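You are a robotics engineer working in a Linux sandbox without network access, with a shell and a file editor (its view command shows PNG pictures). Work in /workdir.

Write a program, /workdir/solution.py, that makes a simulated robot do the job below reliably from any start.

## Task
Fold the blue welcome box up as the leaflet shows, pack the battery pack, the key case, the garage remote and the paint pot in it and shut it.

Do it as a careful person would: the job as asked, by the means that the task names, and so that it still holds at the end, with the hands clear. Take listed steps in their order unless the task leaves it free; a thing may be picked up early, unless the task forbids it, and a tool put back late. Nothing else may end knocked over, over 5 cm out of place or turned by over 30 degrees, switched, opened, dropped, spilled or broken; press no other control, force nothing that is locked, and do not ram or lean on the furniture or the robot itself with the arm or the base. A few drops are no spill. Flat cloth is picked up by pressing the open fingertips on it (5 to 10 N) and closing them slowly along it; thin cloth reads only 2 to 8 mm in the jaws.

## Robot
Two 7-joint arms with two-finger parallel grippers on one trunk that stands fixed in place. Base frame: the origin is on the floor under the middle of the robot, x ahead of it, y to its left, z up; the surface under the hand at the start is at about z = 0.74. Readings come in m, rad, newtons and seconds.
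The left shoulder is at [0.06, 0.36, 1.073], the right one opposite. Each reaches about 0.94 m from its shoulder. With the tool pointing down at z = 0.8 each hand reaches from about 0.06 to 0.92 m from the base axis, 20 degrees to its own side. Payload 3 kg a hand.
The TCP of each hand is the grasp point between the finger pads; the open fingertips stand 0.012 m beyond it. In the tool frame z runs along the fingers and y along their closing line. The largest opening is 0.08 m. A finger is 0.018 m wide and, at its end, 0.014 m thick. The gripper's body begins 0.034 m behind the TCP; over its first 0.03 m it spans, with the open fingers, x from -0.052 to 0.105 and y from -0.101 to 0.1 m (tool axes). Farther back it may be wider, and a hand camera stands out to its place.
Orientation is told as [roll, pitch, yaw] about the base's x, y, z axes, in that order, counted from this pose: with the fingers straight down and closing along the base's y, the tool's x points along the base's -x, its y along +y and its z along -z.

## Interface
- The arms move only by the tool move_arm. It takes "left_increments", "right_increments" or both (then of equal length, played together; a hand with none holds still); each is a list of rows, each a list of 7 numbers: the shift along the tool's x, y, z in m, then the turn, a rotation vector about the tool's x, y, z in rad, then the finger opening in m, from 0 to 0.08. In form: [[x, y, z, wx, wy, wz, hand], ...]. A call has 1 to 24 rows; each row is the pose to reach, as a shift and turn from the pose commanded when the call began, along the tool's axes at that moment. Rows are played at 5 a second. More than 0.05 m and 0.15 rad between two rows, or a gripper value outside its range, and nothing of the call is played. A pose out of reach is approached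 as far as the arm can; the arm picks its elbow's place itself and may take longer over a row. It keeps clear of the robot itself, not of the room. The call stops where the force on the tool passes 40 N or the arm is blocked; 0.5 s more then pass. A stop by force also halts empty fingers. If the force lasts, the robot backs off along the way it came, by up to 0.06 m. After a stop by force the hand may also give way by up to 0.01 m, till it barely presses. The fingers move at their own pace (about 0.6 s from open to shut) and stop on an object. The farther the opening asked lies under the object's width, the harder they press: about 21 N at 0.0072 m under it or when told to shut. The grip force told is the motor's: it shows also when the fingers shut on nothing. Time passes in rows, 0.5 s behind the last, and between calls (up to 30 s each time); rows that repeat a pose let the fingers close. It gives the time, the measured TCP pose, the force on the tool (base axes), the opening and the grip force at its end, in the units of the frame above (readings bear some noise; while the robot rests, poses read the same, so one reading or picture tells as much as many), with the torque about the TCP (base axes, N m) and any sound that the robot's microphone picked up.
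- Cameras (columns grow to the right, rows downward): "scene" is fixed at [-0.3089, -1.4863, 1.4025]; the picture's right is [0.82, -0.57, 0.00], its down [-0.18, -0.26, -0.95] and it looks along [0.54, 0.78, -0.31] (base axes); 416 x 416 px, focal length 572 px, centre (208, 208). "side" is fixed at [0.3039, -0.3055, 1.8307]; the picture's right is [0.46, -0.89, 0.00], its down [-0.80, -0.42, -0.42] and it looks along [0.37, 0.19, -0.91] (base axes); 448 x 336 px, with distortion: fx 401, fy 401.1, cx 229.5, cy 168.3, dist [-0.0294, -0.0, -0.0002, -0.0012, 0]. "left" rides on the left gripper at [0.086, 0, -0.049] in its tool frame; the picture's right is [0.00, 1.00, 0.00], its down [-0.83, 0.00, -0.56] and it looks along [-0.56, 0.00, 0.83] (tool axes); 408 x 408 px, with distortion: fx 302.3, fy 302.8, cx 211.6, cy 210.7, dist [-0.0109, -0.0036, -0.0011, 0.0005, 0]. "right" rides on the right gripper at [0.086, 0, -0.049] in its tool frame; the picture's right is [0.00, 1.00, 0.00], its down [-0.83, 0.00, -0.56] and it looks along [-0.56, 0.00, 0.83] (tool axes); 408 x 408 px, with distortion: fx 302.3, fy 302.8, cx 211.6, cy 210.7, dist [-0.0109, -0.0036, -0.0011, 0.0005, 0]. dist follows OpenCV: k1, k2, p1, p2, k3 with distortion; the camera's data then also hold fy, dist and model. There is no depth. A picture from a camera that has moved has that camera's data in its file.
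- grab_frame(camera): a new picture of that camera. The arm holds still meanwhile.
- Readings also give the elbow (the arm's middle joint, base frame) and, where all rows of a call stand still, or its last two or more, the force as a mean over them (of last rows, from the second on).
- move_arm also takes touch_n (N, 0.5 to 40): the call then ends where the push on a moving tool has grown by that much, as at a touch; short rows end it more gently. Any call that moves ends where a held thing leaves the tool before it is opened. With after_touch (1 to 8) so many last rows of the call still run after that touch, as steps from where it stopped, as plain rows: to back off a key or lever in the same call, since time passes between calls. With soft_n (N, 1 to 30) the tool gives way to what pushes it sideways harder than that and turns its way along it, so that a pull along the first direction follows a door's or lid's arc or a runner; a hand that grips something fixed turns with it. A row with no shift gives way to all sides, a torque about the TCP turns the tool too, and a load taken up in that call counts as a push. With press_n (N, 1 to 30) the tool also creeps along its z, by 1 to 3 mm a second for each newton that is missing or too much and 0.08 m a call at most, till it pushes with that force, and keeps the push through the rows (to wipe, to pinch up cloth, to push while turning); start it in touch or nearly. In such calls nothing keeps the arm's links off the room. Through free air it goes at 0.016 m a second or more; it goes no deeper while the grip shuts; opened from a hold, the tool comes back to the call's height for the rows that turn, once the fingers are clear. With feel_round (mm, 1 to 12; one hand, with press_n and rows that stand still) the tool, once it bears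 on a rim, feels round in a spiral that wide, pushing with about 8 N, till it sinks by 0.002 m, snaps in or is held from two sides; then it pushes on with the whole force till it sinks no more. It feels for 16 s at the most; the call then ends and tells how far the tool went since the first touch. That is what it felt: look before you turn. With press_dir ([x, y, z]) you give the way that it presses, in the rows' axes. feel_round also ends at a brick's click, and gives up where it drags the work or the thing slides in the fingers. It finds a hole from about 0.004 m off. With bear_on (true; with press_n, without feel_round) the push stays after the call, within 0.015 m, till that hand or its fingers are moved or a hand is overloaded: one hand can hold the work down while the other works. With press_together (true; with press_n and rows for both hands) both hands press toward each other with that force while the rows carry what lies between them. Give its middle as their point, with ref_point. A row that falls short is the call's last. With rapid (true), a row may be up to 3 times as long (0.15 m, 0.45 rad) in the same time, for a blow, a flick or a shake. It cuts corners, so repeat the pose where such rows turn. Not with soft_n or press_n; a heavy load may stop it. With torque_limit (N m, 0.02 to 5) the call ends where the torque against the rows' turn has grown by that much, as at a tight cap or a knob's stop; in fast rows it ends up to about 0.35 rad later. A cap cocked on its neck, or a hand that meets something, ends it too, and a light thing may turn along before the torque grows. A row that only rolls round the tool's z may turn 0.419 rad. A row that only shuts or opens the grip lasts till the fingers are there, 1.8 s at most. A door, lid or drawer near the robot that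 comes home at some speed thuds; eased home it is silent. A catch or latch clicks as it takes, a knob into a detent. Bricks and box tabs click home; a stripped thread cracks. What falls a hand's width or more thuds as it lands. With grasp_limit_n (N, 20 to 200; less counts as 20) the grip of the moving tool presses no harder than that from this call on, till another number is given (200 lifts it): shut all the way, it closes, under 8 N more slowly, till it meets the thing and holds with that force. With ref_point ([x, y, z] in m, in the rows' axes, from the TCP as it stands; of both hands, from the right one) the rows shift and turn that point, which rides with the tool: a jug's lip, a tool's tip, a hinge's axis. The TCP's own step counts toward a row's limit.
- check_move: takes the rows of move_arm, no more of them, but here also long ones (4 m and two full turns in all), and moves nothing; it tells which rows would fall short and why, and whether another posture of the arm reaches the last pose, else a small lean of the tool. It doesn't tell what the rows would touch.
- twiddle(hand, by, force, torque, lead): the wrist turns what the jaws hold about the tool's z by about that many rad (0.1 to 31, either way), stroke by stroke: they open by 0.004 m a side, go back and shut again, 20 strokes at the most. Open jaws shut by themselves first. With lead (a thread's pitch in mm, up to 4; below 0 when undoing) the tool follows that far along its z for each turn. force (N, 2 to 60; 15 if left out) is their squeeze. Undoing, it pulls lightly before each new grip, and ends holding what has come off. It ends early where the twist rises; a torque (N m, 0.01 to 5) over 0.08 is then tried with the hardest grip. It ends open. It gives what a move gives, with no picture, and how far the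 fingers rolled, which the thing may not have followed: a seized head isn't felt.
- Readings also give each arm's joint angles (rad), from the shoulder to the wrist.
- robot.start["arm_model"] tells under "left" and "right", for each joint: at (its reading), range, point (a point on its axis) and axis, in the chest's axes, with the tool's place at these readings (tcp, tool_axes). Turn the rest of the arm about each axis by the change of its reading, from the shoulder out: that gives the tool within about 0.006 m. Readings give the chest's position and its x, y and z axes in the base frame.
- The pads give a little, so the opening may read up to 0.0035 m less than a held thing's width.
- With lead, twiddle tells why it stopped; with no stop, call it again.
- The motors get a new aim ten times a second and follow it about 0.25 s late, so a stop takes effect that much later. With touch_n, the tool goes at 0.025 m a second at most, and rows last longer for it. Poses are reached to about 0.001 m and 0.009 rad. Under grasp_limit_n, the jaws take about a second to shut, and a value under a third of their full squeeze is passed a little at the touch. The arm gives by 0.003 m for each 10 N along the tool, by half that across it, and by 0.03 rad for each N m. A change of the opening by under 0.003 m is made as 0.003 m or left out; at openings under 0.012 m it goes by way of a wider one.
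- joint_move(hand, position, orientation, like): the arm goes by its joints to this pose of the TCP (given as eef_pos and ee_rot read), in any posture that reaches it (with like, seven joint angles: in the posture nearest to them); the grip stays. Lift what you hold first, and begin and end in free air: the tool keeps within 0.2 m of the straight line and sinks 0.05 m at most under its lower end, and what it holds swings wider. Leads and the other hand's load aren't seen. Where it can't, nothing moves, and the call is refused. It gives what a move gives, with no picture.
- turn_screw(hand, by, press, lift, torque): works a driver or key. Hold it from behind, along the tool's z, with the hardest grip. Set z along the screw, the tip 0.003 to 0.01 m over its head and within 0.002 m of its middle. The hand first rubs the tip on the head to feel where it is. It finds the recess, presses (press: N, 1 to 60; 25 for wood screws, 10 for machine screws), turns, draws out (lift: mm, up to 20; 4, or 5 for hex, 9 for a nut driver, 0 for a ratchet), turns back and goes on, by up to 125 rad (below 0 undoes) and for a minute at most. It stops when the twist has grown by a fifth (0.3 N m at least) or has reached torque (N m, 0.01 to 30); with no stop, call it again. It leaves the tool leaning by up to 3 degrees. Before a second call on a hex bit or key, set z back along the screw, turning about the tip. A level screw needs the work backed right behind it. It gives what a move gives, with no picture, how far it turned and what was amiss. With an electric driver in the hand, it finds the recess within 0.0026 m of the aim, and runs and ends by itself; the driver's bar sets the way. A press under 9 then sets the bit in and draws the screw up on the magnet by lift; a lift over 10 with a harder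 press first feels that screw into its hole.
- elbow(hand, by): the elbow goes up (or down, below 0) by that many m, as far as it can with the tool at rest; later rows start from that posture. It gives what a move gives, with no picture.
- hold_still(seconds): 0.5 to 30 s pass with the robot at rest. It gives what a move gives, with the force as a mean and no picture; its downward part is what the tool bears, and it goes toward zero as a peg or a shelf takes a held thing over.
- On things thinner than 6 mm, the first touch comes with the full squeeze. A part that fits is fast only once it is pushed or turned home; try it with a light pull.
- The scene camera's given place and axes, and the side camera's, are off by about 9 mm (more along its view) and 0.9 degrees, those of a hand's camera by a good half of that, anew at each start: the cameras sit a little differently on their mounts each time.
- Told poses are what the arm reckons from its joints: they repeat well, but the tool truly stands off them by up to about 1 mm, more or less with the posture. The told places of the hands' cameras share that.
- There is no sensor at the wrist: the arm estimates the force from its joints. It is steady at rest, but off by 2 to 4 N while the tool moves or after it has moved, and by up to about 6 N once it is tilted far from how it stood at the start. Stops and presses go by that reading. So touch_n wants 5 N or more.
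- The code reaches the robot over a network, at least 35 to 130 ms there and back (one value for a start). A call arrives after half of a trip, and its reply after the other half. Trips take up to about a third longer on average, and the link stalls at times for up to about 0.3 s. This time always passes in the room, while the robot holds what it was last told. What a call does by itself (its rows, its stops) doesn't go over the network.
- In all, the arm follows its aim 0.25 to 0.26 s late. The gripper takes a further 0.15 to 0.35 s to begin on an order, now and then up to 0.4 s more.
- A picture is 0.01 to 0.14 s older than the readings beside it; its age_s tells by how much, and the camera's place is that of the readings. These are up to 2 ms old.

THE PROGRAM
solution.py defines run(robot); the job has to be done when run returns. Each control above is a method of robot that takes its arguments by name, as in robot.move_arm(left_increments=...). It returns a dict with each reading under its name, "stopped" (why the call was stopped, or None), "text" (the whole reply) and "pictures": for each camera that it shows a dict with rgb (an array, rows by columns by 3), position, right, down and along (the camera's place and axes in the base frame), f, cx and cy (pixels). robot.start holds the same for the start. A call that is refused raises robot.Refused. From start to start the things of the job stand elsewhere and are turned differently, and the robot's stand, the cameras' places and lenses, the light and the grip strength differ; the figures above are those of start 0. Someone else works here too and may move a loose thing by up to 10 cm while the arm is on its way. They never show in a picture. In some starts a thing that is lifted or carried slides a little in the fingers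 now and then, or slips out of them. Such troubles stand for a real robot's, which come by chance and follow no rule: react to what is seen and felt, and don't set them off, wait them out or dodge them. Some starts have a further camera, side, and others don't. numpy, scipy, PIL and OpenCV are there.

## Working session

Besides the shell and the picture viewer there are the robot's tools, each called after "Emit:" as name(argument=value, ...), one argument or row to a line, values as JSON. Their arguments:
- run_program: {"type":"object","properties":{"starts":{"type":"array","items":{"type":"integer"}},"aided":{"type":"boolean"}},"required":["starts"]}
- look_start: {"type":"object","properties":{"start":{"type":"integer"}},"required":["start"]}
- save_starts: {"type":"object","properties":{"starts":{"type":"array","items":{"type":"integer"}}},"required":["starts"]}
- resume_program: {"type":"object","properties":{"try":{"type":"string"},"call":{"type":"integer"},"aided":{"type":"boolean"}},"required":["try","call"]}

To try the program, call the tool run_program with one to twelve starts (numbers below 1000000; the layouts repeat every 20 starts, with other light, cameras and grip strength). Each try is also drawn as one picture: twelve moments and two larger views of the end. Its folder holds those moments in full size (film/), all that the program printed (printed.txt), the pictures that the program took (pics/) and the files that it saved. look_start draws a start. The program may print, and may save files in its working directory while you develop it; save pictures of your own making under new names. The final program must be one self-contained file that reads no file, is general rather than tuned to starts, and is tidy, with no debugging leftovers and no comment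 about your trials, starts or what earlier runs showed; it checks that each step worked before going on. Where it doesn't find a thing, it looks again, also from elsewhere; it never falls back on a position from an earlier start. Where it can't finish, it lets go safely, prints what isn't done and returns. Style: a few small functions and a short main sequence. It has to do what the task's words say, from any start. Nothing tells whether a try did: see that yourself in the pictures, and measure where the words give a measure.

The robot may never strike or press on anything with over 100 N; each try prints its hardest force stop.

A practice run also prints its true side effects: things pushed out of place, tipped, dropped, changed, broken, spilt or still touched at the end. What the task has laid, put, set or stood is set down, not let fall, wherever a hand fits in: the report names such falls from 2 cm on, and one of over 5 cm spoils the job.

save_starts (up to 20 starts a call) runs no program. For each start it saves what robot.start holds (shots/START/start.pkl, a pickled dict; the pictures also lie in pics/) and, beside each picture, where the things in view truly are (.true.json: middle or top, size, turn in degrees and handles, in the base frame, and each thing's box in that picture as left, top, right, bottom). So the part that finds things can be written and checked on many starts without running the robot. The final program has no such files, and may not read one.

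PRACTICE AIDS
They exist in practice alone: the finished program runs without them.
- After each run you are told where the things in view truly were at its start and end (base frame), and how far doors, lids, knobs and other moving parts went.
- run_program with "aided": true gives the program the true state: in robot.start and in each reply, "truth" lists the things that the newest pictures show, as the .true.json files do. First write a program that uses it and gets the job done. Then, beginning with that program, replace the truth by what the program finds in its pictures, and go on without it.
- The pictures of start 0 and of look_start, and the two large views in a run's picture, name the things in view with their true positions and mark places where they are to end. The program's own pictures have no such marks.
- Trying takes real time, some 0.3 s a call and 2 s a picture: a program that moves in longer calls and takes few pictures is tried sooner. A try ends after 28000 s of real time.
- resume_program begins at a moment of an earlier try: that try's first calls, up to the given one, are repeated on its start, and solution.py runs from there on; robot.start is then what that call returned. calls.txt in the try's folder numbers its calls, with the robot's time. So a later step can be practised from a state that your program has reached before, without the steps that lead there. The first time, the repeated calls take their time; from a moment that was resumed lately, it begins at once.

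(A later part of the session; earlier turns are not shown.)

Emit:
run_program(
  starts=[20,22,23,24,26,27,29,30,32,33,35,37],
  aided=true,
)

```text
start 20: the program ran to its end; ended at 11 s after 12 calls; force stops 0; side effects: none; picture: runs/033_start20/film.png
truly, at the start (base frame, m): blue welcome box middle [0.582, -0.035, 0.741], turned -34.0 degrees; battery pack middle [0.596, 0.365, 0.748], turned 143.0 degrees; blue welcome box inside top [0.583, -0.034, 0.743], turned -34.0 degrees; key case middle [0.591, -0.37, 0.749], turned -52.0 degrees; garage remote middle [0.625, -0.56, 0.748], turned -139.0 degrees; paint pot middle [0.756, 0.363, 0.75], turned -164.0 degrees; blue welcome box left back ear middle [0.553, 0.129, 0.741], turned to 0.0 degrees (shut 90.0, open 0.0); blue welcome box left lid wing middle [0.627, 0.223, 0.741], turned to 0.0 degrees (shut 90.0, open 0.0); blue welcome box inner wall middle [0.485, -0.181, 0.741], turned to 0.0 degrees (shut 90.0, open 0.0); blue welcome box wall top middle [0.5, -0.158, 0.741], turned to -0.0 degrees (shut 90.0, open 0.0); blue welcome box front wall middle [0.515, -0.135, 0.741], turned to -0.0 degrees (shut 90.0, open 0.0); blue welcome box right front ear middle [0.611, -0.201, 0.741], turned to -0.0 degrees (shut 90.0, open 0.0); blue welcome box left side middle [0.486, 0.029, 0.741], turned to 0.0 degrees (shut 90.0, open 0.0); blue welcome box back wall middle [0.649, 0.066, 0.741], turned to -0.0 degrees (shut 90.0, open 0.0); blue welcome box lid middle [0.713, 0.162, 0.741], turned to 0.0 degrees (shut 90.0, open 0.0); blue welcome box left front ear middle [0.418, -0.073, 0.741], turned to -0.0 degrees (shut 90.0, open 0.0)
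truly, at the end (base frame, m): blue welcome box middle [0.582, -0.035, 0.741], turned -34.0 degrees; battery pack middle [0.596, 0.365, 0.748], turned 143.0 degrees; blue welcome box inside top [0.583, -0.034, 0.743], turned -34.0 degrees; key case middle [0.591, -0.37, 0.749], turned -52.0 degrees; garage remote middle [0.625, -0.56, 0.748], turned -139.0 degrees; paint pot middle [0.756, 0.363, 0.75], turned -164.0 degrees; blue welcome box lid middle [0.713, 0.162, 0.741], turned to 0.0 degrees (shut 90.0, open 0.0); blue welcome box front wall middle [0.515, -0.135, 0.741], turned to -0.0 degrees (shut 90.0, open 0.0); blue welcome box wall top middle [0.5, -0.158, 0.741], turned to -0.0 degrees (shut 90.0, open 0.0); blue welcome box inner wall middle [0.485, -0.181, 0.741], turned to 0.0 degrees (shut 90.0, open 0.0); blue welcome box right lid wing middle [0.803, 0.106, 0.741], turned to 0.0 degrees (shut 90.0, open 0.0); blue welcome box back wall middle [0.649, 0.066, 0.741], turned to -0.0 degrees (shut 90.0, open 0.0); blue welcome box left lid wing middle [0.627, 0.223, 0.741], turned to 0.0 degrees (shut 90.0, open 0.0); blue welcome box lid flap middle [0.775, 0.254, 0.741], turned to 0.0 degrees (shut 90.0, open 0.0); blue welcome box left front ear middle [0.418, -0.073, 0.741], turned to -0.0 degrees (shut 90.0, open 0.0); blue welcome box right front ear middle [0.611, -0.201, 0.741], turned to -0.0 degrees (shut 90.0, open 0.0)
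truly, parts that move: blue welcome box left back ear turns from 90 (shut) to 0 (open) degrees: 0 at the start, 0 to 0 on the way, 0 at the end; blue welcome box left lid wing turns from 90 (shut) to 0 (open) degrees: 0 at the start, 0 to 0 on the way, 0 at the end; blue welcome box inner wall turns from 90 (shut) to 0 (open) degrees: 0 at the start, 0 to 0 on the way, 0 at the end; blue welcome box wall top turns from 90 (shut) to 0 (open) degrees: -0 at the start, -0 to -0 on the way, -0 at the end; blue welcome box front wall turns from 90 (shut) to 0 (open) degrees: -0 at the start, -0 to -0 on the way, -0 at the end; blue welcome box right front ear turns from 90 (shut) to 0 (open) degrees: -0 at the start, -0 to -0 on the way, -0 at the end; blue welcome box left side turns from 90 (shut) to 0 (open) degrees: 0 at the start, 0 to 0 on the way, 0 at the end; blue welcome box back wall turns from 90 (shut) to 0 (open) degrees: -0 at the start, -0 to -0 on the way, -0 at the end

start 22: the program ran to its end; ended at 10 s after 12 calls; force stops 0; side effects: none; picture: runs/033_start22/film.png
truly, at the start (base frame, m): blue welcome box middle [0.536, -0.156, 0.741], turned 19.0 degrees; battery pack middle [0.406, 0.264, 0.748], turned -141.0 degrees; blue welcome box inside top [0.535, -0.155, 0.743], turned 19.0 degrees; key case middle [0.595, -0.515, 0.749], turned -62.0 degrees; garage remote middle [0.467, -0.418, 0.748], turned -132.0 degrees; paint pot middle [0.5, 0.294, 0.75], turned 164.0 degrees; blue welcome box right lid wing middle [0.557, 0.105, 0.741], turned to 0.0 degrees (shut 90.0, open 0.0); blue welcome box left front ear middle [0.467, -0.31, 0.741], turned to -0.0 degrees (shut 90.0, open 0.0); blue welcome box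 inner wall middle [0.594, -0.321, 0.741], turned to 0.0 degrees (shut 90.0, open 0.0); blue welcome box wall top middle [0.585, -0.296, 0.741], turned to -0.0 degrees (shut 90.0, open 0.0); blue welcome box right back ear middle [0.605, -0.005, 0.741], turned to 0.0 degrees (shut 90.0, open 0.0); blue welcome box front wall middle [0.576, -0.27, 0.741], turned to -0.0 degrees (shut 90.0, open 0.0); blue welcome box lid middle [0.458, 0.067, 0.741], turned to 0.0 degrees (shut 90.0, open 0.0); leaflet middle [0.819, -0.098, 0.873], turned -94.0 degrees; blue welcome box lid flap middle [0.422, 0.172, 0.741], turned to 0.0 degrees (shut 90.0, open 0.0); blue welcome box back wall middle [0.496, -0.042, 0.741], turned to -0.0 degrees (shut 90.0, open 0.0)
truly, at the end (base frame, m): blue welcome box middle [0.536, -0.156, 0.741], turned 19.0 degrees; battery pack middle [0.406, 0.264, 0.748], turned -141.0 degrees; blue welcome box inside top [0.535, -0.155, 0.743], turned 19.0 degrees; key case middle [0.595, -0.515, 0.749], turned -62.0 degrees; garage remote middle [0.467, -0.418, 0.748], turned -132.0 degrees; paint pot middle [0.5, 0.294, 0.75], turned 164.0 degrees; blue welcome box lid middle [0.458, 0.067, 0.741], turned to 0.0 degrees (shut 90.0, open 0.0); blue welcome box front wall middle [0.576, -0.27, 0.741], turned to -0.0 degrees (shut 90.0, open 0.0); blue welcome box wall top middle [0.585, -0.296, 0.741], turned to -0.0 degrees (shut 90.0, open 0.0); blue welcome box inner wall middle [0.594, -0.321, 0.741], turned to 0.0 degrees (shut 90.0, open 0.0); blue welcome box right lid wing middle [0.557, 0.105, 0.741], turned to 0.0 degrees (shut 90.0, open 0.0); blue welcome box left lid wing middle [0.357, 0.035, 0.741], turned to 0.0 degrees (shut 90.0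, open 0.0); blue welcome box back wall middle [0.496, -0.042, 0.741], turned to -0.0 degrees (shut 90.0, open 0.0); blue welcome box lid flap middle [0.422, 0.172, 0.741], turned to 0.0 degrees (shut 90.0, open 0.0); blue welcome box right front ear middle [0.685, -0.234, 0.741], turned to -0.0 degrees (shut 90.0, open 0.0); blue welcome box left front ear middle [0.467, -0.31, 0.741], turned to -0.0 degrees (shut 90.0, open 0.0)
truly, parts that move: blue welcome box right lid wing turns from 90 (shut) to 0 (open) degrees: 0 at the start, 0 to 0 on the way, 0 at the end; blue welcome box left front ear turns from 90 (shut) to 0 (open) degrees: -0 at the start, -0 to -0 on the way, -0 at the end; blue welcome box inner wall turns from 90 (shut) to 0 (open) degrees: 0 at the start, 0 to 0 on the way, 0 at the end; blue welcome box wall top turns from 90 (shut) to 0 (open) degrees: -0 at the start, -0 to -0 on the way, -0 at the end; blue welcome box right back ear turns from 90 (shut) to 0 (open) degrees: 0 at the start, 0 to 0 on the way, 0 at the end; blue welcome box front wall turns from 90 (shut) to 0 (open) degrees: -0 at the start, -0 to -0 on the way, -0 at the end; blue welcome box lid turns from 90 (shut) to 0 (open) degrees: 0 at the start, 0 to 0 on the way, 0 at the end; blue welcome box lid flap turns from 90 (shut) to 0 (open) degrees: 0 at the start, 0 to 0 on the way, 0 at the end

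start 23: the program ran to its end; ended at 10 s after 12 calls; force stops 0; side effects: none; picture: runs/033_start23/film.png
truly, at the start (base frame, m): blue welcome box middle [0.435, 0.02, 0.741], turned 0.0 degrees; battery pack middle [0.683, 0.533, 0.748], turned 87.0 degrees; blue welcome box inside top [0.435, 0.022, 0.743], turned 0.0 degrees; key case middle [0.373, -0.235, 0.749], turned 16.0 degrees; garage remote middle [0.552, -0.288, 0.748], turned -37.0 degrees; paint pot middle [0.472, 0.527, 0.75], turned 44.0 degrees; blue welcome box lid middle [0.436, 0.256, 0.741], turned to 0.0 degrees (shut 90.0, open 0.0); blue welcome box right lid wing middle [0.542, 0.259, 0.741], turned to 0.0 degrees (shut 90.0, open 0.0); blue welcome box back wall middle [0.436, 0.141, 0.741], turned to -0.0 degrees (shut 90.0, open 0.0); blue welcome box lid flap middle [0.436, 0.367, 0.741], turned to 0.0 degrees (shut 90.0, open 0.0); blue welcome box right back ear middle [0.551, 0.14, 0.741], turned to 0.0 degrees (shut 90.0, open 0.0); blue welcome box left lid wing middle [0.33, 0.26, 0.741], turned to 0.0 degrees (shut 90.0, open 0.0); blue welcome box left back ear middle [0.32, 0.141, 0.741], turned to 0.0 degrees (shut 90.0, open 0.0); blue welcome box front wall middle [0.435, -0.101, 0.741], turned to -0.0 degrees (shut 90.0, open 0.0); blue welcome box wall top middle [0.435, -0.128, 0.741], turned to -0.0 degrees (shut 90.0, open 0.0); blue welcome box right front ear middle [0.551, -0.103, 0.741], turned to -0.0 degrees (shut 90.0, open 0.0)
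truly, at the end (base frame, m): blue welcome box middle [0.435, 0.02, 0.741], turned 0.0 degrees; battery pack middle [0.683, 0.533, 0.748], turned 87.0 degrees; blue welcome box inside top [0.435, 0.022, 0.743], turned 0.0 degrees; key case middle [0.373, -0.235, 0.749], turned 16.0 degrees; garage remote middle [0.552, -0.288, 0.748], turned -37.0 degrees; paint pot middle [0.472, 0.527, 0.75], turned 44.0 degrees; blue welcome box lid middle [0.436, 0.256, 0.741], turned to 0.0 degrees (shut 90.0, open 0.0); blue welcome box front wall middle [0.435, -0.101, 0.741], turned to -0.0 degrees (shut 90.0, open 0.0); blue welcome box wall top middle [0.435, -0.128, 0.741], turned to -0.0 degrees (shut 90.0, open 0.0); blue welcome box inner wall middle [0.435, -0.155, 0.741], turned to 0.0 degrees (shut 90.0, open 0.0); blue welcome box left lid wing middle [0.33, 0.26, 0.741], turned to 0.0 degrees (shut 90.0, open 0.0); blue welcome box right lid wing middle [0.542, 0.259, 0.741], turned to 0.0 degrees (shut 90.0, open 0.0); blue welcome box back wall middle [0.436, 0.141, 0.741], turned to -0.0 degrees (shut 90.0, open 0.0); blue welcome box lid flap middle [0.436, 0.367, 0.741], turned to 0.0 degrees (shut 90.0, open 0.0); blue welcome box left front ear middle [0.32, -0.102, 0.741], turned to -0.0 degrees (shut 90.0, open 0.0); blue welcome box right front ear middle [0.551, -0.103, 0.741], turned to -0.0 degrees (shut 90.0, open 0.0)
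truly, parts that move: blue welcome box lid turns from 90 (shut) to 0 (open) degrees: 0 at the start, 0 to 0 on the way, 0 at the end; blue welcome box right lid wing turns from 90 (shut) to 0 (open) degrees: 0 at the start, 0 to 0 on the way, 0 at the end; blue welcome box back wall turns from 90 (shut) to 0 (open) degrees: -0 at the start, -0 to -0 on the way, -0 at the end; blue welcome box lid flap turns from 90 (shut) to 0 (open) degrees: 0 at the start, 0 to 0 on the way, 0 at the end; blue welcome box right back ear turns from 90 (shut) to 0 (open) degrees: 0 at the start, 0 to 0 on the way, 0 at the end; blue welcome box left lid wing turns from 90 (shut) to 0 (open) degrees: 0 at the start, 0 to 0 on the way, 0 at the end; blue welcome box left back ear turns from 90 (shut) to 0 (open) degrees: 0 at the start, 0 to 0 on the way, 0 at the end; blue welcome box front wall turns from 90 (shut) to 0 (open) degrees: -0 at the start, -0 to -0 on the way, -0 at the end

start 24: the program ran to its end; ended at 13 s after 12 calls; force stops 0; side effects: none; picture: runs/033_start24/film.png
truly, at the start (base frame, m): blue welcome box middle [0.543, -0.105, 0.741], turned 16.0 degrees; battery pack middle [0.418, 0.344, 0.748], turned 117.0 degrees; blue welcome box inside top [0.543, -0.104, 0.743], turned 16.0 degrees; key case middle [0.524, -0.435, 0.749], turned -105.0 degrees; garage remote middle [0.713, -0.35, 0.748], turned 53.0 degrees; paint pot middle [0.546, 0.356, 0.75], turned 115.0 degrees; blue welcome box inner wall middle [0.591, -0.274, 0.741], turned to 0.0 degrees (shut 90.0, open 0.0); blue welcome box wall top middle [0.584, -0.248, 0.741], turned to -0.0 degrees (shut 90.0, open 0.0); blue welcome box front wall middle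 [0.576, -0.222, 0.741], turned to -0.0 degrees (shut 90.0, open 0.0); blue welcome box left front ear middle [0.466, -0.255, 0.741], turned to -0.0 degrees (shut 90.0, open 0.0); blue welcome box right lid wing middle [0.579, 0.154, 0.741], turned to 0.0 degrees (shut 90.0, open 0.0); blue welcome box right back ear middle [0.621, 0.042, 0.741], turned to 0.0 degrees (shut 90.0, open 0.0); blue welcome box lid middle [0.478, 0.122, 0.741], turned to 0.0 degrees (shut 90.0, open 0.0); blue welcome box back wall middle [0.51, 0.011, 0.741], turned to -0.0 degrees (shut 90.0, open 0.0); blue welcome box right front ear middle [0.688, -0.191, 0.741], turned to -0.0 degrees (shut 90.0, open 0.0); blue welcome box lid flap middle [0.447, 0.228, 0.741], turned to 0.0 degrees (shut 90.0, open 0.0)
truly, at the end (base frame, m): blue welcome box middle [0.543, -0.105, 0.741], turned 16.0 degrees; battery pack middle [0.418, 0.344, 0.748], turned 117.0 degrees; blue welcome box inside top [0.543, -0.104, 0.743], turned 16.0 degrees; key case middle [0.524, -0.435, 0.749], turned -105.0 degrees; garage remote middle [0.713, -0.35, 0.748], turned 53.0 degrees; paint pot middle [0.546, 0.356, 0.75], turned 115.0 degrees; blue welcome box lid middle [0.478, 0.122, 0.741], turned to 0.0 degrees (shut 90.0, open 0.0); blue welcome box front wall middle [0.576, -0.222, 0.741], turned to -0.0 degrees (shut 90.0, open 0.0); blue welcome box wall top middle [0.584, -0.248, 0.741], turned to -0.0 degrees (shut 90.0, open 0.0); blue welcome box inner wall middle [0.591, -0.274, 0.741], turned to 0.0 degrees (shut 90.0, open 0.0); blue welcome box right lid wing middle [0.579, 0.154, 0.741], turned to 0.0 degrees (shut 90.0, open 0.0); blue welcome box left lid wing middle [0.375, 0.096,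 0.741], turned to 0.0 degrees (shut 90.0, open 0.0); blue welcome box back wall middle [0.51, 0.011, 0.741], turned to -0.0 degrees (shut 90.0, open 0.0); blue welcome box lid flap middle [0.447, 0.228, 0.741], turned to 0.0 degrees (shut 90.0, open 0.0); blue welcome box left front ear middle [0.466, -0.255, 0.741], turned to -0.0 degrees (shut 90.0, open 0.0); blue welcome box right front ear middle [0.688, -0.191, 0.741], turned to -0.0 degrees (shut 90.0, open 0.0)
truly, parts that move: blue welcome box inner wall turns from 90 (shut) to 0 (open) degrees: 0 at the start, 0 to 0 on the way, 0 at the end; blue welcome box wall top turns from 90 (shut) to 0 (open) degrees: -0 at the start, -0 to -0 on the way, -0 at the end; blue welcome box front wall turns from 90 (shut) to 0 (open) degrees: -0 at the start, -0 to -0 on the way, -0 at the end; blue welcome box left front ear turns from 90 (shut) to 0 (open) degrees: -0 at the start, -0 to -0 on the way, -0 at the end; blue welcome box right lid wing turns from 90 (shut) to 0 (open) degrees: 0 at the start, 0 to 0 on the way, 0 at the end; blue welcome box right back ear turns from 90 (shut) to 0 (open) degrees: 0 at the start, 0 to 0 on the way, 0 at the end; blue welcome box lid turns from 90 (shut) to 0 (open) degrees: 0 at the start, 0 to 0 on the way, 0 at the end; blue welcome box back wall turns from 90 (shut) to 0 (open) degrees: -0 at the start, -0 to -0 on the way, -0 at the end

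start 26: the program ran to its end; ended at 12 s after 12 calls; force stops 0; side effects: none; picture: runs/033_start26/film.png
truly, at the start (base frame, m): blue welcome box middle [0.458, -0.094, 0.741], turned 27.0 degrees; battery pack middle [0.428, 0.443, 0.748], turned -8.0 degrees; blue welcome box inside top [0.457, -0.092, 0.743], turned 27.0 degrees; key case middle [0.488, -0.431, 0.749], turned 6.0 degrees; garage remote middle [0.609, -0.318, 0.748], turned -60.0 degrees; paint pot middle [0.328, 0.512, 0.75], turned 177.0 degrees; blue welcome box right lid wing middle [0.443, 0.168, 0.741], turned to 0.0 degrees (shut 90.0, open 0.0); leaflet middle [0.745, 0.077, 0.873], turned -81.0 degrees; blue welcome box right back ear middle [0.506, 0.066, 0.741], turned to 0.0 degrees (shut 90.0, open 0.0); blue welcome box lid middle [0.351, 0.117, 0.741], turned to 0.0 degrees (shut 90.0, open 0.0); blue welcome box right front ear middle [0.616, -0.151, 0.741], turned to -0.0 degrees (shut 90.0, open 0.0); blue welcome box inner wall middle [0.537, -0.25, 0.741], turned to 0.0 degrees (shut 90.0, open 0.0); blue welcome box back wall middle [0.403, 0.014, 0.741], turned to -0.0 degrees (shut 90.0, open 0.0); blue welcome box wall top middle [0.525, -0.226, 0.741], turned to -0.0 degrees (shut 90.0, open 0.0); blue welcome box front wall middle [0.513, -0.202, 0.741], turned to -0.0 degrees (shut 90.0, open 0.0); blue welcome box right side middle [0.561, -0.041, 0.741], turned to 0.0 degrees (shut 90.0, open 0.0)
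truly, at the end (base frame, m): blue welcome box middle [0.458, -0.094, 0.741], turned 27.0 degrees; battery pack middle [0.428, 0.443, 0.748], turned -8.0 degrees; blue welcome box inside top [0.457, -0.092, 0.743], turned 27.0 degrees; key case middle [0.488, -0.431, 0.749], turned 6.0 degrees; garage remote middle [0.609, -0.318, 0.748], turned -60.0 degrees; paint pot middle [0.328, 0.512, 0.75], turned 177.0 degrees; blue welcome box lid middle [0.351, 0.117, 0.741], turned to 0.0 degrees (shut 90.0, open 0.0); blue welcome box front wall middle [0.513, -0.202, 0.741], turned to -0.0 degrees (shut 90.0, open 0.0); blue welcome box wall top middle [0.525, -0.226, 0.741], turned to -0.0 degrees (shut 90.0, open 0.0); blue welcome box left lid wing middle [0.255, 0.071, 0.741], turned to 0.0 degrees (shut 90.0, open 0.0); blue welcome box right lid wing middle [0.443, 0.168, 0.741], turned to 0.0 degrees (shut 90.0, open 0.0); blue welcome box inner wall middle [0.537, -0.25, 0.741], turned to 0.0 degrees (shut 90.0, open 0.0); blue welcome box back wall middle [0.403, 0.014, 0.741], turned to -0.0 degrees (shut 90.0, open 0.0); blue welcome box lid flap middle [0.3, 0.216, 0.741], turned to 0.0 degrees (shut 90.0, open 0.0); blue welcome box left front ear middle [0.41, -0.255, 0.741], turned to -0.0 degrees (shut 90.0, open 0.0); blue welcome box right front ear middle [0.616, -0.151, 0.741], turned to -0.0 degrees (shut 90.0, open 0.0)
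truly, parts that move: blue welcome box right lid wing turns from 90 (shut) to 0 (open) degrees: 0 at the start, 0 to 0 on the way, 0 at the end; blue welcome box right back ear turns from 90 (shut) to 0 (open) degrees: 0 at the start, 0 to 0 on the way, 0 at the end; blue welcome box lid turns from 90 (shut) to 0 (open) degrees: 0 at the start, 0 to 0 on the way, 0 at the end; blue welcome box right front ear turns from 90 (shut) to 0 (open) degrees: -0 at the start, -0 to -0 on the way, -0 at the end; blue welcome box inner wall turns from 90 (shut) to 0 (open) degrees: 0 at the start, 0 to 0 on the way, 0 at the end; blue welcome box back wall turns from 90 (shut) to 0 (open) degrees: -0 at the start, -0 to -0 on the way, -0 at the end; blue welcome box wall top turns from 90 (shut) to 0 (open) degrees: -0 at the start, -0 to -0 on the way, -0 at the end; blue welcome box front wall turns from 90 (shut) to 0 (open) degrees: -0 at the start, -0 to -0 on the way, -0 at the end

start 27: the program ran to its end; ended at 11 s after 12 calls; force stops 0; side effects: none; picture: runs/033_start27/film.png
truly, at the start (base frame, m): blue welcome box middle [0.459, -0.01, 0.741], turned 19.0 degrees; battery pack middle [0.46, 0.401, 0.748], turned -21.0 degrees; blue welcome box inside top [0.458, -0.009, 0.743], turned 19.0 degrees; key case middle [0.446, -0.398, 0.749], turned -136.0 degrees; garage remote middle [0.717, -0.285, 0.748], turned -100.0 degrees; paint pot middle [0.631, 0.151, 0.75], turned 167.0 degrees; leaflet middle [0.792, 0.065, 0.873], turned -96.0 degrees; blue welcome box inner wall middle [0.517, -0.175, 0.741], turned to 0.0 degrees (shut 90.0, open 0.0); blue welcome box wall top middle [0.508, -0.15, 0.741], turned to -0.0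 degrees (shut 90.0, open 0.0); blue welcome box front wall middle [0.499, -0.124, 0.741], turned to -0.0 degrees (shut 90.0, open 0.0); blue welcome box left front ear middle [0.39, -0.164, 0.741], turned to -0.0 degrees (shut 90.0, open 0.0); blue welcome box right back ear middle [0.528, 0.141, 0.741], turned to 0.0 degrees (shut 90.0, open 0.0); blue welcome box right front ear middle [0.609, -0.088, 0.741], turned to -0.0 degrees (shut 90.0, open 0.0); blue welcome box right side middle [0.568, 0.028, 0.741], turned to 0.0 degrees (shut 90.0, open 0.0); blue welcome box right lid wing middle [0.48, 0.251, 0.741], turned to 0.0 degrees (shut 90.0, open 0.0); blue welcome box left side middle [0.35, -0.049, 0.741], turned to 0.0 degrees (shut 90.0, open 0.0)
truly, at the end (base frame, m): blue welcome box middle [0.459, -0.01, 0.741], turned 19.0 degrees; battery pack middle [0.46, 0.401, 0.748], turned -21.0 degrees; blue welcome box inside top [0.458, -0.009, 0.743], turned 19.0 degrees; key case middle [0.446, -0.398, 0.749], turned -136.0 degrees; garage remote middle [0.717, -0.285, 0.748], turned -100.0 degrees; paint pot middle [0.631, 0.151, 0.75], turned 167.0 degrees; blue welcome box lid middle [0.381, 0.213, 0.741], turned to 0.0 degrees (shut 90.0, open 0.0); blue welcome box front wall middle [0.499, -0.124, 0.741], turned to -0.0 degrees (shut 90.0, open 0.0); blue welcome box wall top middle [0.508, -0.15, 0.741], turned to -0.0 degrees (shut 90.0, open 0.0); blue welcome box right lid wing middle [0.48, 0.251, 0.741], turned to 0.0 degrees (shut 90.0, open 0.0); blue welcome box inner wall middle [0.517, -0.175, 0.741], turned to 0.0 degrees (shut 90.0, open 0.0); blue welcome box left lid wing middle [0.28, 0.181, 0.741], turned to 0.0 degrees (shut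 90.0, open 0.0); blue welcome box back wall middle [0.419, 0.104, 0.741], turned to -0.0 degrees (shut 90.0, open 0.0); blue welcome box lid flap middle [0.344, 0.317, 0.741], turned to 0.0 degrees (shut 90.0, open 0.0); blue welcome box left front ear middle [0.39, -0.164, 0.741], turned to -0.0 degrees (shut 90.0, open 0.0); blue welcome box right front ear middle [0.609, -0.088, 0.741], turned to -0.0 degrees (shut 90.0, open 0.0)
truly, parts that move: blue welcome box inner wall turns from 90 (shut) to 0 (open) degrees: 0 at the start, 0 to 0 on the way, 0 at the end; blue welcome box wall top turns from 90 (shut) to 0 (open) degrees: -0 at the start, -0 to -0 on the way, -0 at the end; blue welcome box front wall turns from 90 (shut) to 0 (open) degrees: -0 at the start, -0 to -0 on the way, -0 at the end; blue welcome box left front ear turns from 90 (shut) to 0 (open) degrees: -0 at the start, -0 to -0 on the way, -0 at the end; blue welcome box right back ear turns from 90 (shut) to 0 (open) degrees: 0 at the start, 0 to 0 on the way, 0 at the end; blue welcome box right front ear turns from 90 (shut) to 0 (open) degrees: -0 at the start, -0 to -0 on the way, -0 at the end; blue welcome box right side turns from 90 (shut) to 0 (open) degrees: 0 at the start, 0 to 0 on the way, 0 at the end; blue welcome box right lid wing turns from 90 (shut) to 0 (open) degrees: 0 at the start, 0 to 0 on the way, 0 at the end

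start 29: the program ran to its end; ended at 10 s after 12 calls; force stops 0; side effects: none; picture: runs/033_start29/film.png
truly, at the start (base frame, m): blue welcome box middle [0.466, 0.065, 0.741], turned -25.0 degrees; battery pack middle [0.426, 0.471, 0.748], turned -173.0 degrees; blue welcome box inside top [0.466, 0.067, 0.743], turned -25.0 degrees; key case middle [0.642, -0.305, 0.749], turned 54.0 degrees; garage remote middle [0.715, -0.151, 0.748], turned 21.0 degrees; paint pot middle [0.521, 0.499, 0.75], turned -73.0 degrees; blue welcome box left lid wing middle [0.469, 0.327, 0.741], turned to 0.0 degrees (shut 90.0, open 0.0); blue welcome box lid middle [0.564, 0.28, 0.741], turned to 0.0 degrees (shut 90.0, open 0.0); blue welcome box lid flap middle [0.61, 0.381, 0.741], turned to 0.0 degrees (shut 90.0, open 0.0); blue welcome box right front ear middle [0.52, -0.094, 0.741], turned to -0.0 degrees (shut 90.0, open 0.0); blue welcome box front wall middle [0.415, -0.045, 0.741], turned to -0.0 degrees (shut 90.0, open 0.0); blue welcome box wall top middle [0.404, -0.07, 0.741], turned to -0.0 degrees (shut 90.0, open 0.0); blue welcome box inner wall middle [0.393, -0.094, 0.741], turned to 0.0 degrees (shut 90.0, open 0.0); blue welcome box right side middle [0.571, 0.017, 0.741], turned to 0.0 degrees (shut 90.0, open 0.0); blue welcome box left back ear middle [0.41, 0.222, 0.741], turned to 0.0 degrees (shut 90.0, open 0.0); blue welcome box back wall middle [0.516, 0.175, 0.741], turned to -0.0 degrees (shut 90.0, open 0.0)
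truly, at the end (base frame, m): blue welcome box middle [0.466, 0.065, 0.741], turned -25.0 degrees; battery pack middle [0.426, 0.471, 0.748], turned -173.0 degrees; blue welcome box inside top [0.466, 0.067, 0.743], turned -25.0 degrees; key case middle [0.642, -0.305, 0.749], turned 54.0 degrees; garage remote middle [0.715, -0.151, 0.748], turned 21.0 degrees; paint pot middle [0.521, 0.499, 0.75], turned -73.0 degrees; blue welcome box lid middle [0.564, 0.28, 0.741], turned to 0.0 degrees (shut 90.0, open 0.0); blue welcome box front wall middle [0.415, -0.045, 0.741], turned to -0.0 degrees (shut 90.0, open 0.0); blue welcome box wall top middle [0.404, -0.07, 0.741], turned to -0.0 degrees (shut 90.0, open 0.0); blue welcome box inner wall middle [0.393, -0.094, 0.741], turned to 0.0 degrees (shut 90.0, open 0.0); blue welcome box right lid wing middle [0.661, 0.239, 0.741], turned to 0.0 degrees (shut 90.0, open 0.0); blue welcome box left lid wing middle [0.469, 0.327, 0.741], turned to 0.0 degrees (shut 90.0, open 0.0); blue welcome box back wall middle [0.516, 0.175, 0.741], turned to -0.0 degrees (shut 90.0, open 0.0); blue welcome box lid flap middle [0.61, 0.381, 0.741], turned to 0.0 degrees (shut 90.0, open 0.0); blue welcome box left front ear middle [0.31, 0.002, 0.741], turned to -0.0 degrees (shut 90.0, open 0.0); blue welcome box right front ear middle [0.52, -0.094, 0.741], turned to -0.0 degrees (shut 90.0, open 0.0)
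truly, parts that move: blue welcome box left lid wing turns from 90 (shut) to 0 (open) degrees: 0 at the start, 0 to 0 on the way, 0 at the end; blue welcome box lid turns from 90 (shut) to 0 (open) degrees: 0 at the start, 0 to 0 on the way, 0 at the end; blue welcome box lid flap turns from 90 (shut) to 0 (open) degrees: 0 at the start, 0 to 0 on the way, 0 at the end; blue welcome box right front ear turns from 90 (shut) to 0 (open) degrees: -0 at the start, -0 to -0 on the way, -0 at the end; blue welcome box front wall turns from 90 (shut) to 0 (open) degrees: -0 at the start, -0 to -0 on the way, -0 at the end; blue welcome box wall top turns from 90 (shut) to 0 (open) degrees: -0 at the start, -0 to -0 on the way, -0 at the end; blue welcome box inner wall turns from 90 (shut) to 0 (open) degrees: 0 at the start, 0 to 0 on the way, 0 at the end; blue welcome box right side turns from 90 (shut) to 0 (open) degrees: 0 at the start, 0 to 0 on the way, 0 at the end

start 30: the program ran to its end; ended at 12 s after 12 calls; force stops 0; side effects: none; picture: runs/033_start30/film.png
truly, at the start (base frame, m): blue welcome box middle [0.449, 0.132, 0.741], turned 176.0 degrees; battery pack middle [0.546, 0.408, 0.748], turned -93.0 degrees; blue welcome box inside top [0.449, 0.13, 0.743], turned 176.0 degrees; key case middle [0.395, -0.321, 0.749], turned 96.0 degrees; garage remote middle [0.576, -0.31, 0.748], turned 22.0 degrees; paint pot middle [0.604, 0.49, 0.75], turned 6.0 degrees; blue welcome box left lid wing middle [0.539, -0.114, 0.741], turned to 0.0 degrees (shut 90.0, open 0.0); blue welcome box lid middle [0.433, -0.104, 0.741], turned to 0.0 degrees (shut 90.0, open 0.0); blue welcome box lid flap middle [0.426, -0.215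, 0.741], turned to 0.0 degrees (shut 90.0, open 0.0); blue welcome box left back ear middle [0.556, 0.004, 0.741], turned to 0.0 degrees (shut 90.0, open 0.0); blue welcome box inner wall middle [0.461, 0.306, 0.741], turned to 0.0 degrees (shut 90.0, open 0.0); blue welcome box back wall middle [0.441, 0.011, 0.741], turned to -0.0 degrees (shut 90.0, open 0.0); blue welcome box wall top middle [0.459, 0.279, 0.741], turned to -0.0 degrees (shut 90.0, open 0.0); blue welcome box front wall middle [0.457, 0.252, 0.741], turned to -0.0 degrees (shut 90.0, open 0.0); blue welcome box right lid wing middle [0.327, -0.1, 0.741], turned to 0.0 degrees (shut 90.0, open 0.0); blue welcome box left front ear middle [0.573, 0.246, 0.741], turned to -0.0 degrees (shut 90.0, open 0.0)
truly, at the end (base frame, m): blue welcome box middle [0.449, 0.132, 0.741], turned 176.0 degrees; battery pack middle [0.546, 0.408, 0.748], turned -93.0 degrees; blue welcome box inside top [0.449, 0.13, 0.743], turned 176.0 degrees; key case middle [0.395, -0.321, 0.749], turned 96.0 degrees; garage remote middle [0.576, -0.31, 0.748], turned 22.0 degrees; blue welcome box lid middle [0.433, -0.104, 0.741], turned to 0.0 degrees (shut 90.0, open 0.0); blue welcome box front wall middle [0.457, 0.252, 0.741], turned to -0.0 degrees (shut 90.0, open 0.0); blue welcome box wall top middle [0.459, 0.279, 0.741], turned to -0.0 degrees (shut 90.0, open 0.0); blue welcome box right lid wing middle [0.327, -0.1, 0.741], turned to 0.0 degrees (shut 90.0, open 0.0); blue welcome box inner wall middle [0.461, 0.306, 0.741], turned to 0.0 degrees (shut 90.0, open 0.0); blue welcome box left lid wing middle [0.539, -0.114, 0.741], turned to 0.0 degrees (shut 90.0, open 0.0); blue welcome box back wall middle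 [0.441, 0.011, 0.741], turned to -0.0 degrees (shut 90.0, open 0.0); blue welcome box lid flap middle [0.426, -0.215, 0.741], turned to 0.0 degrees (shut 90.0, open 0.0); blue welcome box right front ear middle [0.342, 0.262, 0.741], turned to -0.0 degrees (shut 90.0, open 0.0); blue welcome box left front ear middle [0.573, 0.246, 0.741], turned to -0.0 degrees (shut 90.0, open 0.0); blue welcome box right side middle [0.334, 0.139, 0.741], turned to 0.0 degrees (shut 90.0, open 0.0)
truly, parts that move: blue welcome box left lid wing turns from 90 (shut) to 0 (open) degrees: 0 at the start, 0 to 0 on the way, 0 at the end; blue welcome box lid turns from 90 (shut) to 0 (open) degrees: 0 at the start, 0 to 0 on the way, 0 at the end; blue welcome box lid flap turns from 90 (shut) to 0 (open) degrees: 0 at the start, 0 to 0 on the way, 0 at the end; blue welcome box left back ear turns from 90 (shut) to 0 (open) degrees: 0 at the start, 0 to 0 on the way, 0 at the end; blue welcome box inner wall turns from 90 (shut) to 0 (open) degrees: 0 at the start, 0 to 0 on the way, 0 at the end; blue welcome box back wall turns from 90 (shut) to 0 (open) degrees: -0 at the start, -0 to -0 on the way, -0 at the end; blue welcome box wall top turns from 90 (shut) to 0 (open) degrees: -0 at the start, -0 to -0 on the way, -0 at the end; blue welcome box front wall turns from 90 (shut) to 0 (open) degrees: -0 at the start, -0 to -0 on the way, -0 at the end

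start 32: the program ran to its end; ended at 12 s after 12 calls; force stops 0; side effects: none; picture: runs/033_start32/film.png
truly, at the start (base frame, m): blue welcome box middle [0.522, -0.104, 0.741], turned -12.0 degrees; battery pack middle [0.579, 0.457, 0.748], turned -167.0 degrees; blue welcome box inside top [0.523, -0.102, 0.743], turned -12.0 degrees; key case middle [0.592, -0.489, 0.749], turned 64.0 degrees; garage remote middle [0.724, -0.079, 0.748], turned -170.0 degrees; paint pot middle [0.605, 0.335, 0.75], turned -120.0 degrees; blue welcome box lid flap middle [0.593, 0.236, 0.741], turned to 0.0 degrees (shut 90.0, open 0.0); blue welcome box lid middle [0.57, 0.128, 0.741], turned to 0.0 degrees (shut 90.0, open 0.0); blue welcome box right lid wing middle [0.675, 0.109, 0.741], turned to 0.0 degrees (shut 90.0, open 0.0); blue welcome box front wall middle [0.498, -0.222, 0.741], turned to -0.0 degrees (shut 90.0, open 0.0); blue welcome box wall top middle [0.492, -0.249, 0.741], turned to -0.0 degrees (shut 90.0, open 0.0); blue welcome box inner wall middle [0.487, -0.275, 0.741], turned to 0.0 degrees (shut 90.0, open 0.0); blue welcome box right front ear middle [0.611, -0.247, 0.741], turned to -0.0 degrees (shut 90.0, open 0.0); blue welcome box left lid wing middle [0.467, 0.152, 0.741], turned to 0.0 degrees (shut 90.0, open 0.0); blue welcome box right side middle [0.636, -0.127, 0.741], turned to 0.0 degrees (shut 90.0, open 0.0); blue welcome box left front ear middle [0.384, -0.2, 0.741], turned to -0.0 degrees (shut 90.0, open 0.0)
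truly, at the end (base frame, m): blue welcome box middle [0.522, -0.104, 0.741], turned -12.0 degrees; battery pack middle [0.579, 0.457, 0.748], turned -167.0 degrees; blue welcome box inside top [0.523, -0.102, 0.743], turned -12.0 degrees; key case middle [0.592, -0.489, 0.749], turned 64.0 degrees; garage remote middle [0.724, -0.079, 0.748], turned -170.0 degrees; paint pot middle [0.605, 0.335, 0.75], turned -120.0 degrees; blue welcome box lid middle [0.57, 0.128, 0.741], turned to 0.0 degrees (shut 90.0, open 0.0); blue welcome box front wall middle [0.498, -0.222, 0.741], turned to -0.0 degrees (shut 90.0, open 0.0); blue welcome box wall top middle [0.492, -0.249, 0.741], turned to -0.0 degrees (shut 90.0, open 0.0); blue welcome box inner wall middle [0.487, -0.275, 0.741], turned to 0.0 degrees (shut 90.0, open 0.0); blue welcome box left lid wing middle [0.467, 0.152, 0.741], turned to 0.0 degrees (shut 90.0, open 0.0); blue welcome box right lid wing middle [0.675, 0.109, 0.741], turned to 0.0 degrees (shut 90.0, open 0.0); blue welcome box back wall middle [0.547, 0.014, 0.741], turned to -0.0 degrees (shut 90.0, open 0.0); blue welcome box lid flap middle [0.593, 0.236, 0.741], turned to 0.0 degrees (shut 90.0, open 0.0); blue welcome box left front ear middle [0.384, -0.2, 0.741], turned to -0.0 degrees (shut 90.0, open 0.0); blue welcome box right front ear middle [0.611, -0.247, 0.741], turned to -0.0 degrees (shut 90.0, open 0.0)
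truly, parts that move: blue welcome box lid flap turns from 90 (shut) to 0 (open) degrees: 0 at the start, 0 to 0 on the way, 0 at the end; blue welcome box lid turns from 90 (shut) to 0 (open) degrees: 0 at the start, 0 to 0 on the way, 0 at the end; blue welcome box right lid wing turns from 90 (shut) to 0 (open) degrees: 0 at the start, 0 to 0 on the way, 0 at the end; blue welcome box front wall turns from 90 (shut) to 0 (open) degrees: -0 at the start, -0 to -0 on the way, -0 at the end; blue welcome box wall top turns from 90 (shut) to 0 (open) degrees: -0 at the start, -0 to -0 on the way, -0 at the end; blue welcome box inner wall turns from 90 (shut) to 0 (open) degrees: 0 at the start, 0 to 0 on the way, 0 at the end; blue welcome box right front ear turns from 90 (shut) to 0 (open) degrees: -0 at the start, -0 to -0 on the way, -0 at the end; blue welcome box left lid wing turns from 90 (shut) to 0 (open) degrees: 0 at the start, 0 to 0 on the way, 0 at the end

start 33: the program ran to its end; ended at 10 s after 12 calls; force stops 0; side effects: none; picture: runs/033_start33/film.png
truly, at the start (base frame, m): blue welcome box middle [0.603, -0.135, 0.741], turned 18.0 degrees; battery pack middle [0.562, 0.476, 0.748], turned -172.0 degrees; blue welcome box inside top [0.603, -0.133, 0.743], turned 18.0 degrees; key case middle [0.607, -0.408, 0.749], turned -88.0 degrees; garage remote middle [0.425, -0.297, 0.748], turned -166.0 degrees; paint pot middle [0.52, 0.4, 0.75], turned -135.0 degrees; blue welcome box left front ear middle [0.531, -0.286, 0.741], turned to -0.0 degrees (shut 90.0, open 0.0); blue welcome box left side middle [0.493, -0.17, 0.741], turned to 0.0 degrees (shut 90.0, open 0.0); blue welcome box front wall middle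 [0.64, -0.25, 0.741], turned to -0.0 degrees (shut 90.0, open 0.0); blue welcome box wall top middle [0.648, -0.276, 0.741], turned to -0.0 degrees (shut 90.0, open 0.0); blue welcome box inner wall middle [0.657, -0.301, 0.741], turned to 0.0 degrees (shut 90.0, open 0.0); blue welcome box left back ear middle [0.457, -0.055, 0.741], turned to 0.0 degrees (shut 90.0, open 0.0); blue welcome box back wall middle [0.566, -0.02, 0.741], turned to -0.0 degrees (shut 90.0, open 0.0); blue welcome box right front ear middle [0.751, -0.216, 0.741], turned to -0.0 degrees (shut 90.0, open 0.0); blue welcome box right side middle [0.713, -0.099, 0.741], turned to 0.0 degrees (shut 90.0, open 0.0); blue welcome box right lid wing middle [0.631, 0.126, 0.741], turned to 0.0 degrees (shut 90.0, open 0.0)
truly, at the end (base frame, m): blue welcome box middle [0.603, -0.135, 0.741], turned 18.0 degrees; battery pack middle [0.562, 0.476, 0.748], turned -172.0 degrees; blue welcome box inside top [0.603, -0.133, 0.743], turned 18.0 degrees; key case middle [0.607, -0.408, 0.749], turned -88.0 degrees; garage remote middle [0.425, -0.297, 0.748], turned -166.0 degrees; paint pot middle [0.52, 0.4, 0.75], turned -135.0 degrees; blue welcome box lid middle [0.531, 0.09, 0.741], turned to 0.0 degrees (shut 90.0, open 0.0); blue welcome box front wall middle [0.64, -0.25, 0.741], turned to -0.0 degrees (shut 90.0, open 0.0); blue welcome box wall top middle [0.648, -0.276, 0.741], turned to -0.0 degrees (shut 90.0, open 0.0); blue welcome box inner wall middle [0.657, -0.301, 0.741], turned to 0.0 degrees (shut 90.0, open 0.0); blue welcome box left lid wing middle [0.429, 0.061, 0.741], turned to 0.0 degrees (shut 90.0, open 0.0); blue welcome box right lid wing middle [0.631, 0.126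, 0.741], turned to 0.0 degrees (shut 90.0, open 0.0); blue welcome box back wall middle [0.566, -0.02, 0.741], turned to -0.0 degrees (shut 90.0, open 0.0); blue welcome box lid flap middle [0.497, 0.196, 0.741], turned to 0.0 degrees (shut 90.0, open 0.0); blue welcome box left front ear middle [0.531, -0.286, 0.741], turned to -0.0 degrees (shut 90.0, open 0.0); blue welcome box right front ear middle [0.751, -0.216, 0.741], turned to -0.0 degrees (shut 90.0, open 0.0)
truly, parts that move: blue welcome box left front ear turns from 90 (shut) to 0 (open) degrees: -0 at the start, -0 to -0 on the way, -0 at the end; blue welcome box left side turns from 90 (shut) to 0 (open) degrees: 0 at the start, 0 to 0 on the way, 0 at the end; blue welcome box front wall turns from 90 (shut) to 0 (open) degrees: -0 at the start, -0 to -0 on the way, -0 at the end; blue welcome box wall top turns from 90 (shut) to 0 (open) degrees: -0 at the start, -0 to -0 on the way, -0 at the end; blue welcome box inner wall turns from 90 (shut) to 0 (open) degrees: 0 at the start, 0 to 0 on the way, 0 at the end; blue welcome box left back ear turns from 90 (shut) to 0 (open) degrees: 0 at the start, 0 to 0 on the way, 0 at the end; blue welcome box back wall turns from 90 (shut) to 0 (open) degrees: -0 at the start, -0 to -0 on the way, -0 at the end; blue welcome box right front ear turns from 90 (shut) to 0 (open) degrees: -0 at the start, -0 to -0 on the way, -0 at the end

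start 35: the program ran to its end; ended at 12 s after 12 calls; force stops 0; side effects: none; picture: runs/033_start35/film.png
truly, at the start (base frame, m): blue welcome box middle [0.567, 0.081, 0.741], turned 33.0 degrees; battery pack middle [0.546, 0.432, 0.748], turned 129.0 degrees; blue welcome box inside top [0.566, 0.083, 0.743], turned 33.0 degrees; key case middle [0.587, -0.189, 0.749], turned -102.0 degrees; garage remote middle [0.454, -0.142, 0.748], turned -111.0 degrees; paint pot middle [0.598, 0.589, 0.75], turned -53.0 degrees; blue welcome box lid middle [0.437, 0.279, 0.741], turned to -0.0 degrees (shut 90.0, open 0.0); blue welcome box right lid wing middle [0.524, 0.339, 0.741], turned to 0.0 degrees (shut 90.0, open 0.0); blue welcome box lid flap middle [0.376, 0.371, 0.741], turned to 0.0 degrees (shut 90.0, open 0.0); blue welcome box left lid wing middle [0.347, 0.223, 0.741], turned to 0.0 degrees (shut 90.0, open 0.0); blue welcome box back wall middle [0.5, 0.182, 0.741], turned to -0.0 degrees (shut 90.0, open 0.0); blue welcome box right back ear middle [0.597, 0.245, 0.741], turned to 0.0 degrees (shut 90.0, open 0.0); blue welcome box left side middle [0.47, 0.018, 0.741], turned to 0.0 degrees (shut 90.0, open 0.0); blue welcome box left back ear middle [0.404, 0.118, 0.741], turned to 0.0 degrees (shut 90.0, open 0.0); blue welcome box left front ear middle [0.537, -0.085, 0.741], turned to -0.0 degrees (shut 90.0, open 0.0); blue welcome box right side middle [0.663, 0.145, 0.741], turned to 0.0 degrees (shut 90.0, open 0.0)
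truly, at the end (base frame, m): blue welcome box middle [0.567, 0.081, 0.741], turned 33.0 degrees; battery pack middle [0.546, 0.432, 0.748], turned 129.0 degrees; blue welcome box inside top [0.566, 0.083, 0.743], turned 33.0 degrees; key case middle [0.587, -0.189, 0.749], turned -102.0 degrees; garage remote middle [0.454, -0.142, 0.748], turned -111.0 degrees; paint pot middle [0.598, 0.589, 0.75], turned -53.0 degrees; blue welcome box lid middle [0.437, 0.279, 0.741], turned to -0.0 degrees (shut 90.0, open 0.0); blue welcome box front wall middle [0.633, -0.02, 0.741], turned to -0.0 degrees (shut 90.0, open 0.0); blue welcome box wall top middle [0.648, -0.043, 0.741], turned to -0.0 degrees (shut 90.0, open 0.0); blue welcome box inner wall middle [0.663, -0.065, 0.741], turned to 0.0 degrees (shut 90.0, open 0.0); blue welcome box right lid wing middle [0.524, 0.339, 0.741], turned to 0.0 degrees (shut 90.0, open 0.0); blue welcome box left lid wing middle [0.347, 0.223, 0.741], turned to 0.0 degrees (shut 90.0, open 0.0); blue welcome box back wall middle [0.5, 0.182, 0.741], turned to -0.0 degrees (shut 90.0, open 0.0); blue welcome box lid flap middle [0.376, 0.371, 0.741], turned to 0.0 degrees (shut 90.0, open 0.0); blue welcome box left front ear middle [0.537, -0.085, 0.741], turned to -0.0 degrees (shut 90.0, open 0.0); blue welcome box right front ear middle [0.73, 0.042, 0.741], turned to -0.0 degrees (shut 90.0, open 0.0)
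truly, parts that move: blue welcome box lid turns from 90 (shut) to 0 (open) degrees: -0 at the start, -0 to -0 on the way, -0 at the end; blue welcome box right lid wing turns from 90 (shut) to 0 (open) degrees: 0 at the start, 0 to 0 on the way, 0 at the end; blue welcome box lid flap turns from 90 (shut) to 0 (open) degrees: 0 at the start, 0 to 0 on the way, 0 at the end; blue welcome box left lid wing turns from 90 (shut) to 0 (open) degrees: 0 at the start, 0 to 0 on the way, 0 at the end; blue welcome box back wall turns from 90 (shut) to 0 (open) degrees: -0 at the start, -0 to -0 on the way, -0 at the end; blue welcome box right back ear turns from 90 (shut) to 0 (open) degrees: 0 at the start, 0 to 0 on the way, 0 at the end; blue welcome box left side turns from 90 (shut) to 0 (open) degrees: 0 at the start, 0 to 0 on the way, 0 at the end; blue welcome box left back ear turns from 90 (shut) to 0 (open) degrees: 0 at the start, 0 to 0 on the way, 0 at the end

start 37: the program ran to its end; ended at 11 s after 12 calls; force stops 0; side effects: none; picture: runs/033_start37/film.png
truly, at the start (base frame, m): blue welcome box middle [0.543, -0.107, 0.741], turned -8.0 degrees; battery pack middle [0.574, 0.475, 0.748], turned -162.0 degrees; blue welcome box inside top [0.543, -0.105, 0.743], turned -8.0 degrees; key case middle [0.752, -0.246, 0.749], turned -51.0 degrees; garage remote middle [0.527, -0.409, 0.748], turned 61.0 degrees; paint pot middle [0.612, 0.356, 0.75], turned -145.0 degrees; blue welcome box inner wall middle [0.519, -0.28, 0.741], turned to 0.0 degrees (shut 90.0, open 0.0); blue welcome box wall top middle [0.523, -0.253, 0.741], turned to -0.0 degrees (shut 90.0, open 0.0); blue welcome box lid flap middle [0.59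, 0.237, 0.741], turned to 0.0 degrees (shut 90.0, open 0.0); blue welcome box front wall middle [0.526, -0.226, 0.741], turned to -0.0 degrees (shut 90.0, open 0.0); blue welcome box left front ear middle [0.412, -0.212, 0.741], turned to -0.0 degrees (shut 90.0, open 0.0); blue welcome box lid middle [0.575, 0.127, 0.741], turned to 0.0 degrees (shut 90.0, open 0.0); blue welcome box right lid wing middle [0.68, 0.116, 0.741], turned to 0.0 degrees (shut 90.0, open 0.0); blue welcome box right front ear middle [0.641, -0.244, 0.741], turned to -0.0 degrees (shut 90.0, open 0.0); blue welcome box left lid wing middle [0.47, 0.145, 0.741], turned to 0.0 degrees (shut 90.0, open 0.0); leaflet middle [0.829, 0.037, 0.873], turned -102.0 degrees
truly, at the end (base frame, m): blue welcome box middle [0.543, -0.107, 0.741], turned -8.0 degrees; battery pack middle [0.574, 0.475, 0.748], turned -162.0 degrees; blue welcome box inside top [0.543, -0.105, 0.743], turned -8.0 degrees; key case middle [0.752, -0.246, 0.749], turned -51.0 degrees; garage remote middle [0.527, -0.409, 0.748], turned 61.0 degrees; paint pot middle [0.612, 0.356, 0.75], turned -145.0 degrees; blue welcome box lid middle [0.575, 0.127, 0.741], turned to 0.0 degrees (shut 90.0, open 0.0); blue welcome box front wall middle [0.526, -0.226, 0.741], turned to -0.0 degrees (shut 90.0, open 0.0); blue welcome box wall top middle [0.523, -0.253, 0.741], turned to -0.0 degrees (shut 90.0, open 0.0); blue welcome box inner wall middle [0.519, -0.28, 0.741], turned to 0.0 degrees (shut 90.0, open 0.0); blue welcome box right lid wing middle [0.68, 0.116, 0.741], turned to 0.0 degrees (shut 90.0, open 0.0); blue welcome box left lid wing middle [0.47, 0.145, 0.741], turned to 0.0 degrees (shut 90.0, open 0.0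); blue welcome box back wall middle [0.559, 0.013, 0.741], turned to -0.0 degrees (shut 90.0, open 0.0); blue welcome box lid flap middle [0.59, 0.237, 0.741], turned to 0.0 degrees (shut 90.0, open 0.0); blue welcome box right front ear middle [0.641, -0.244, 0.741], turned to -0.0 degrees (shut 90.0, open 0.0); blue welcome box left front ear middle [0.412, -0.212, 0.741], turned to -0.0 degrees (shut 90.0, open 0.0)
truly, parts that move: blue welcome box inner wall turns from 90 (shut) to 0 (open) degrees: 0 at the start, 0 to 0 on the way, 0 at the end; blue welcome box wall top turns from 90 (shut) to 0 (open) degrees: -0 at the start, -0 to -0 on the way, -0 at the end; blue welcome box lid flap turns from 90 (shut) to 0 (open) degrees: 0 at the start, 0 to 0 on the way, 0 at the end; blue welcome box front wall turns from 90 (shut) to 0 (open) degrees: -0 at the start, -0 to -0 on the way, -0 at the end; blue welcome box left front ear turns from 90 (shut) to 0 (open) degrees: -0 at the start, -0 to -0 on the way, -0 at the end; blue welcome box lid turns from 90 (shut) to 0 (open) degrees: 0 at the start, 0 to 0 on the way, 0 at the end; blue welcome box right lid wing turns from 90 (shut) to 0 (open) degrees: 0 at the start, 0 to 0 on the way, 0 at the end; blue welcome box right front ear turns from 90 (shut) to 0 (open) degrees: -0 at the start, -0 to -0 on the way, -0 at the end
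```

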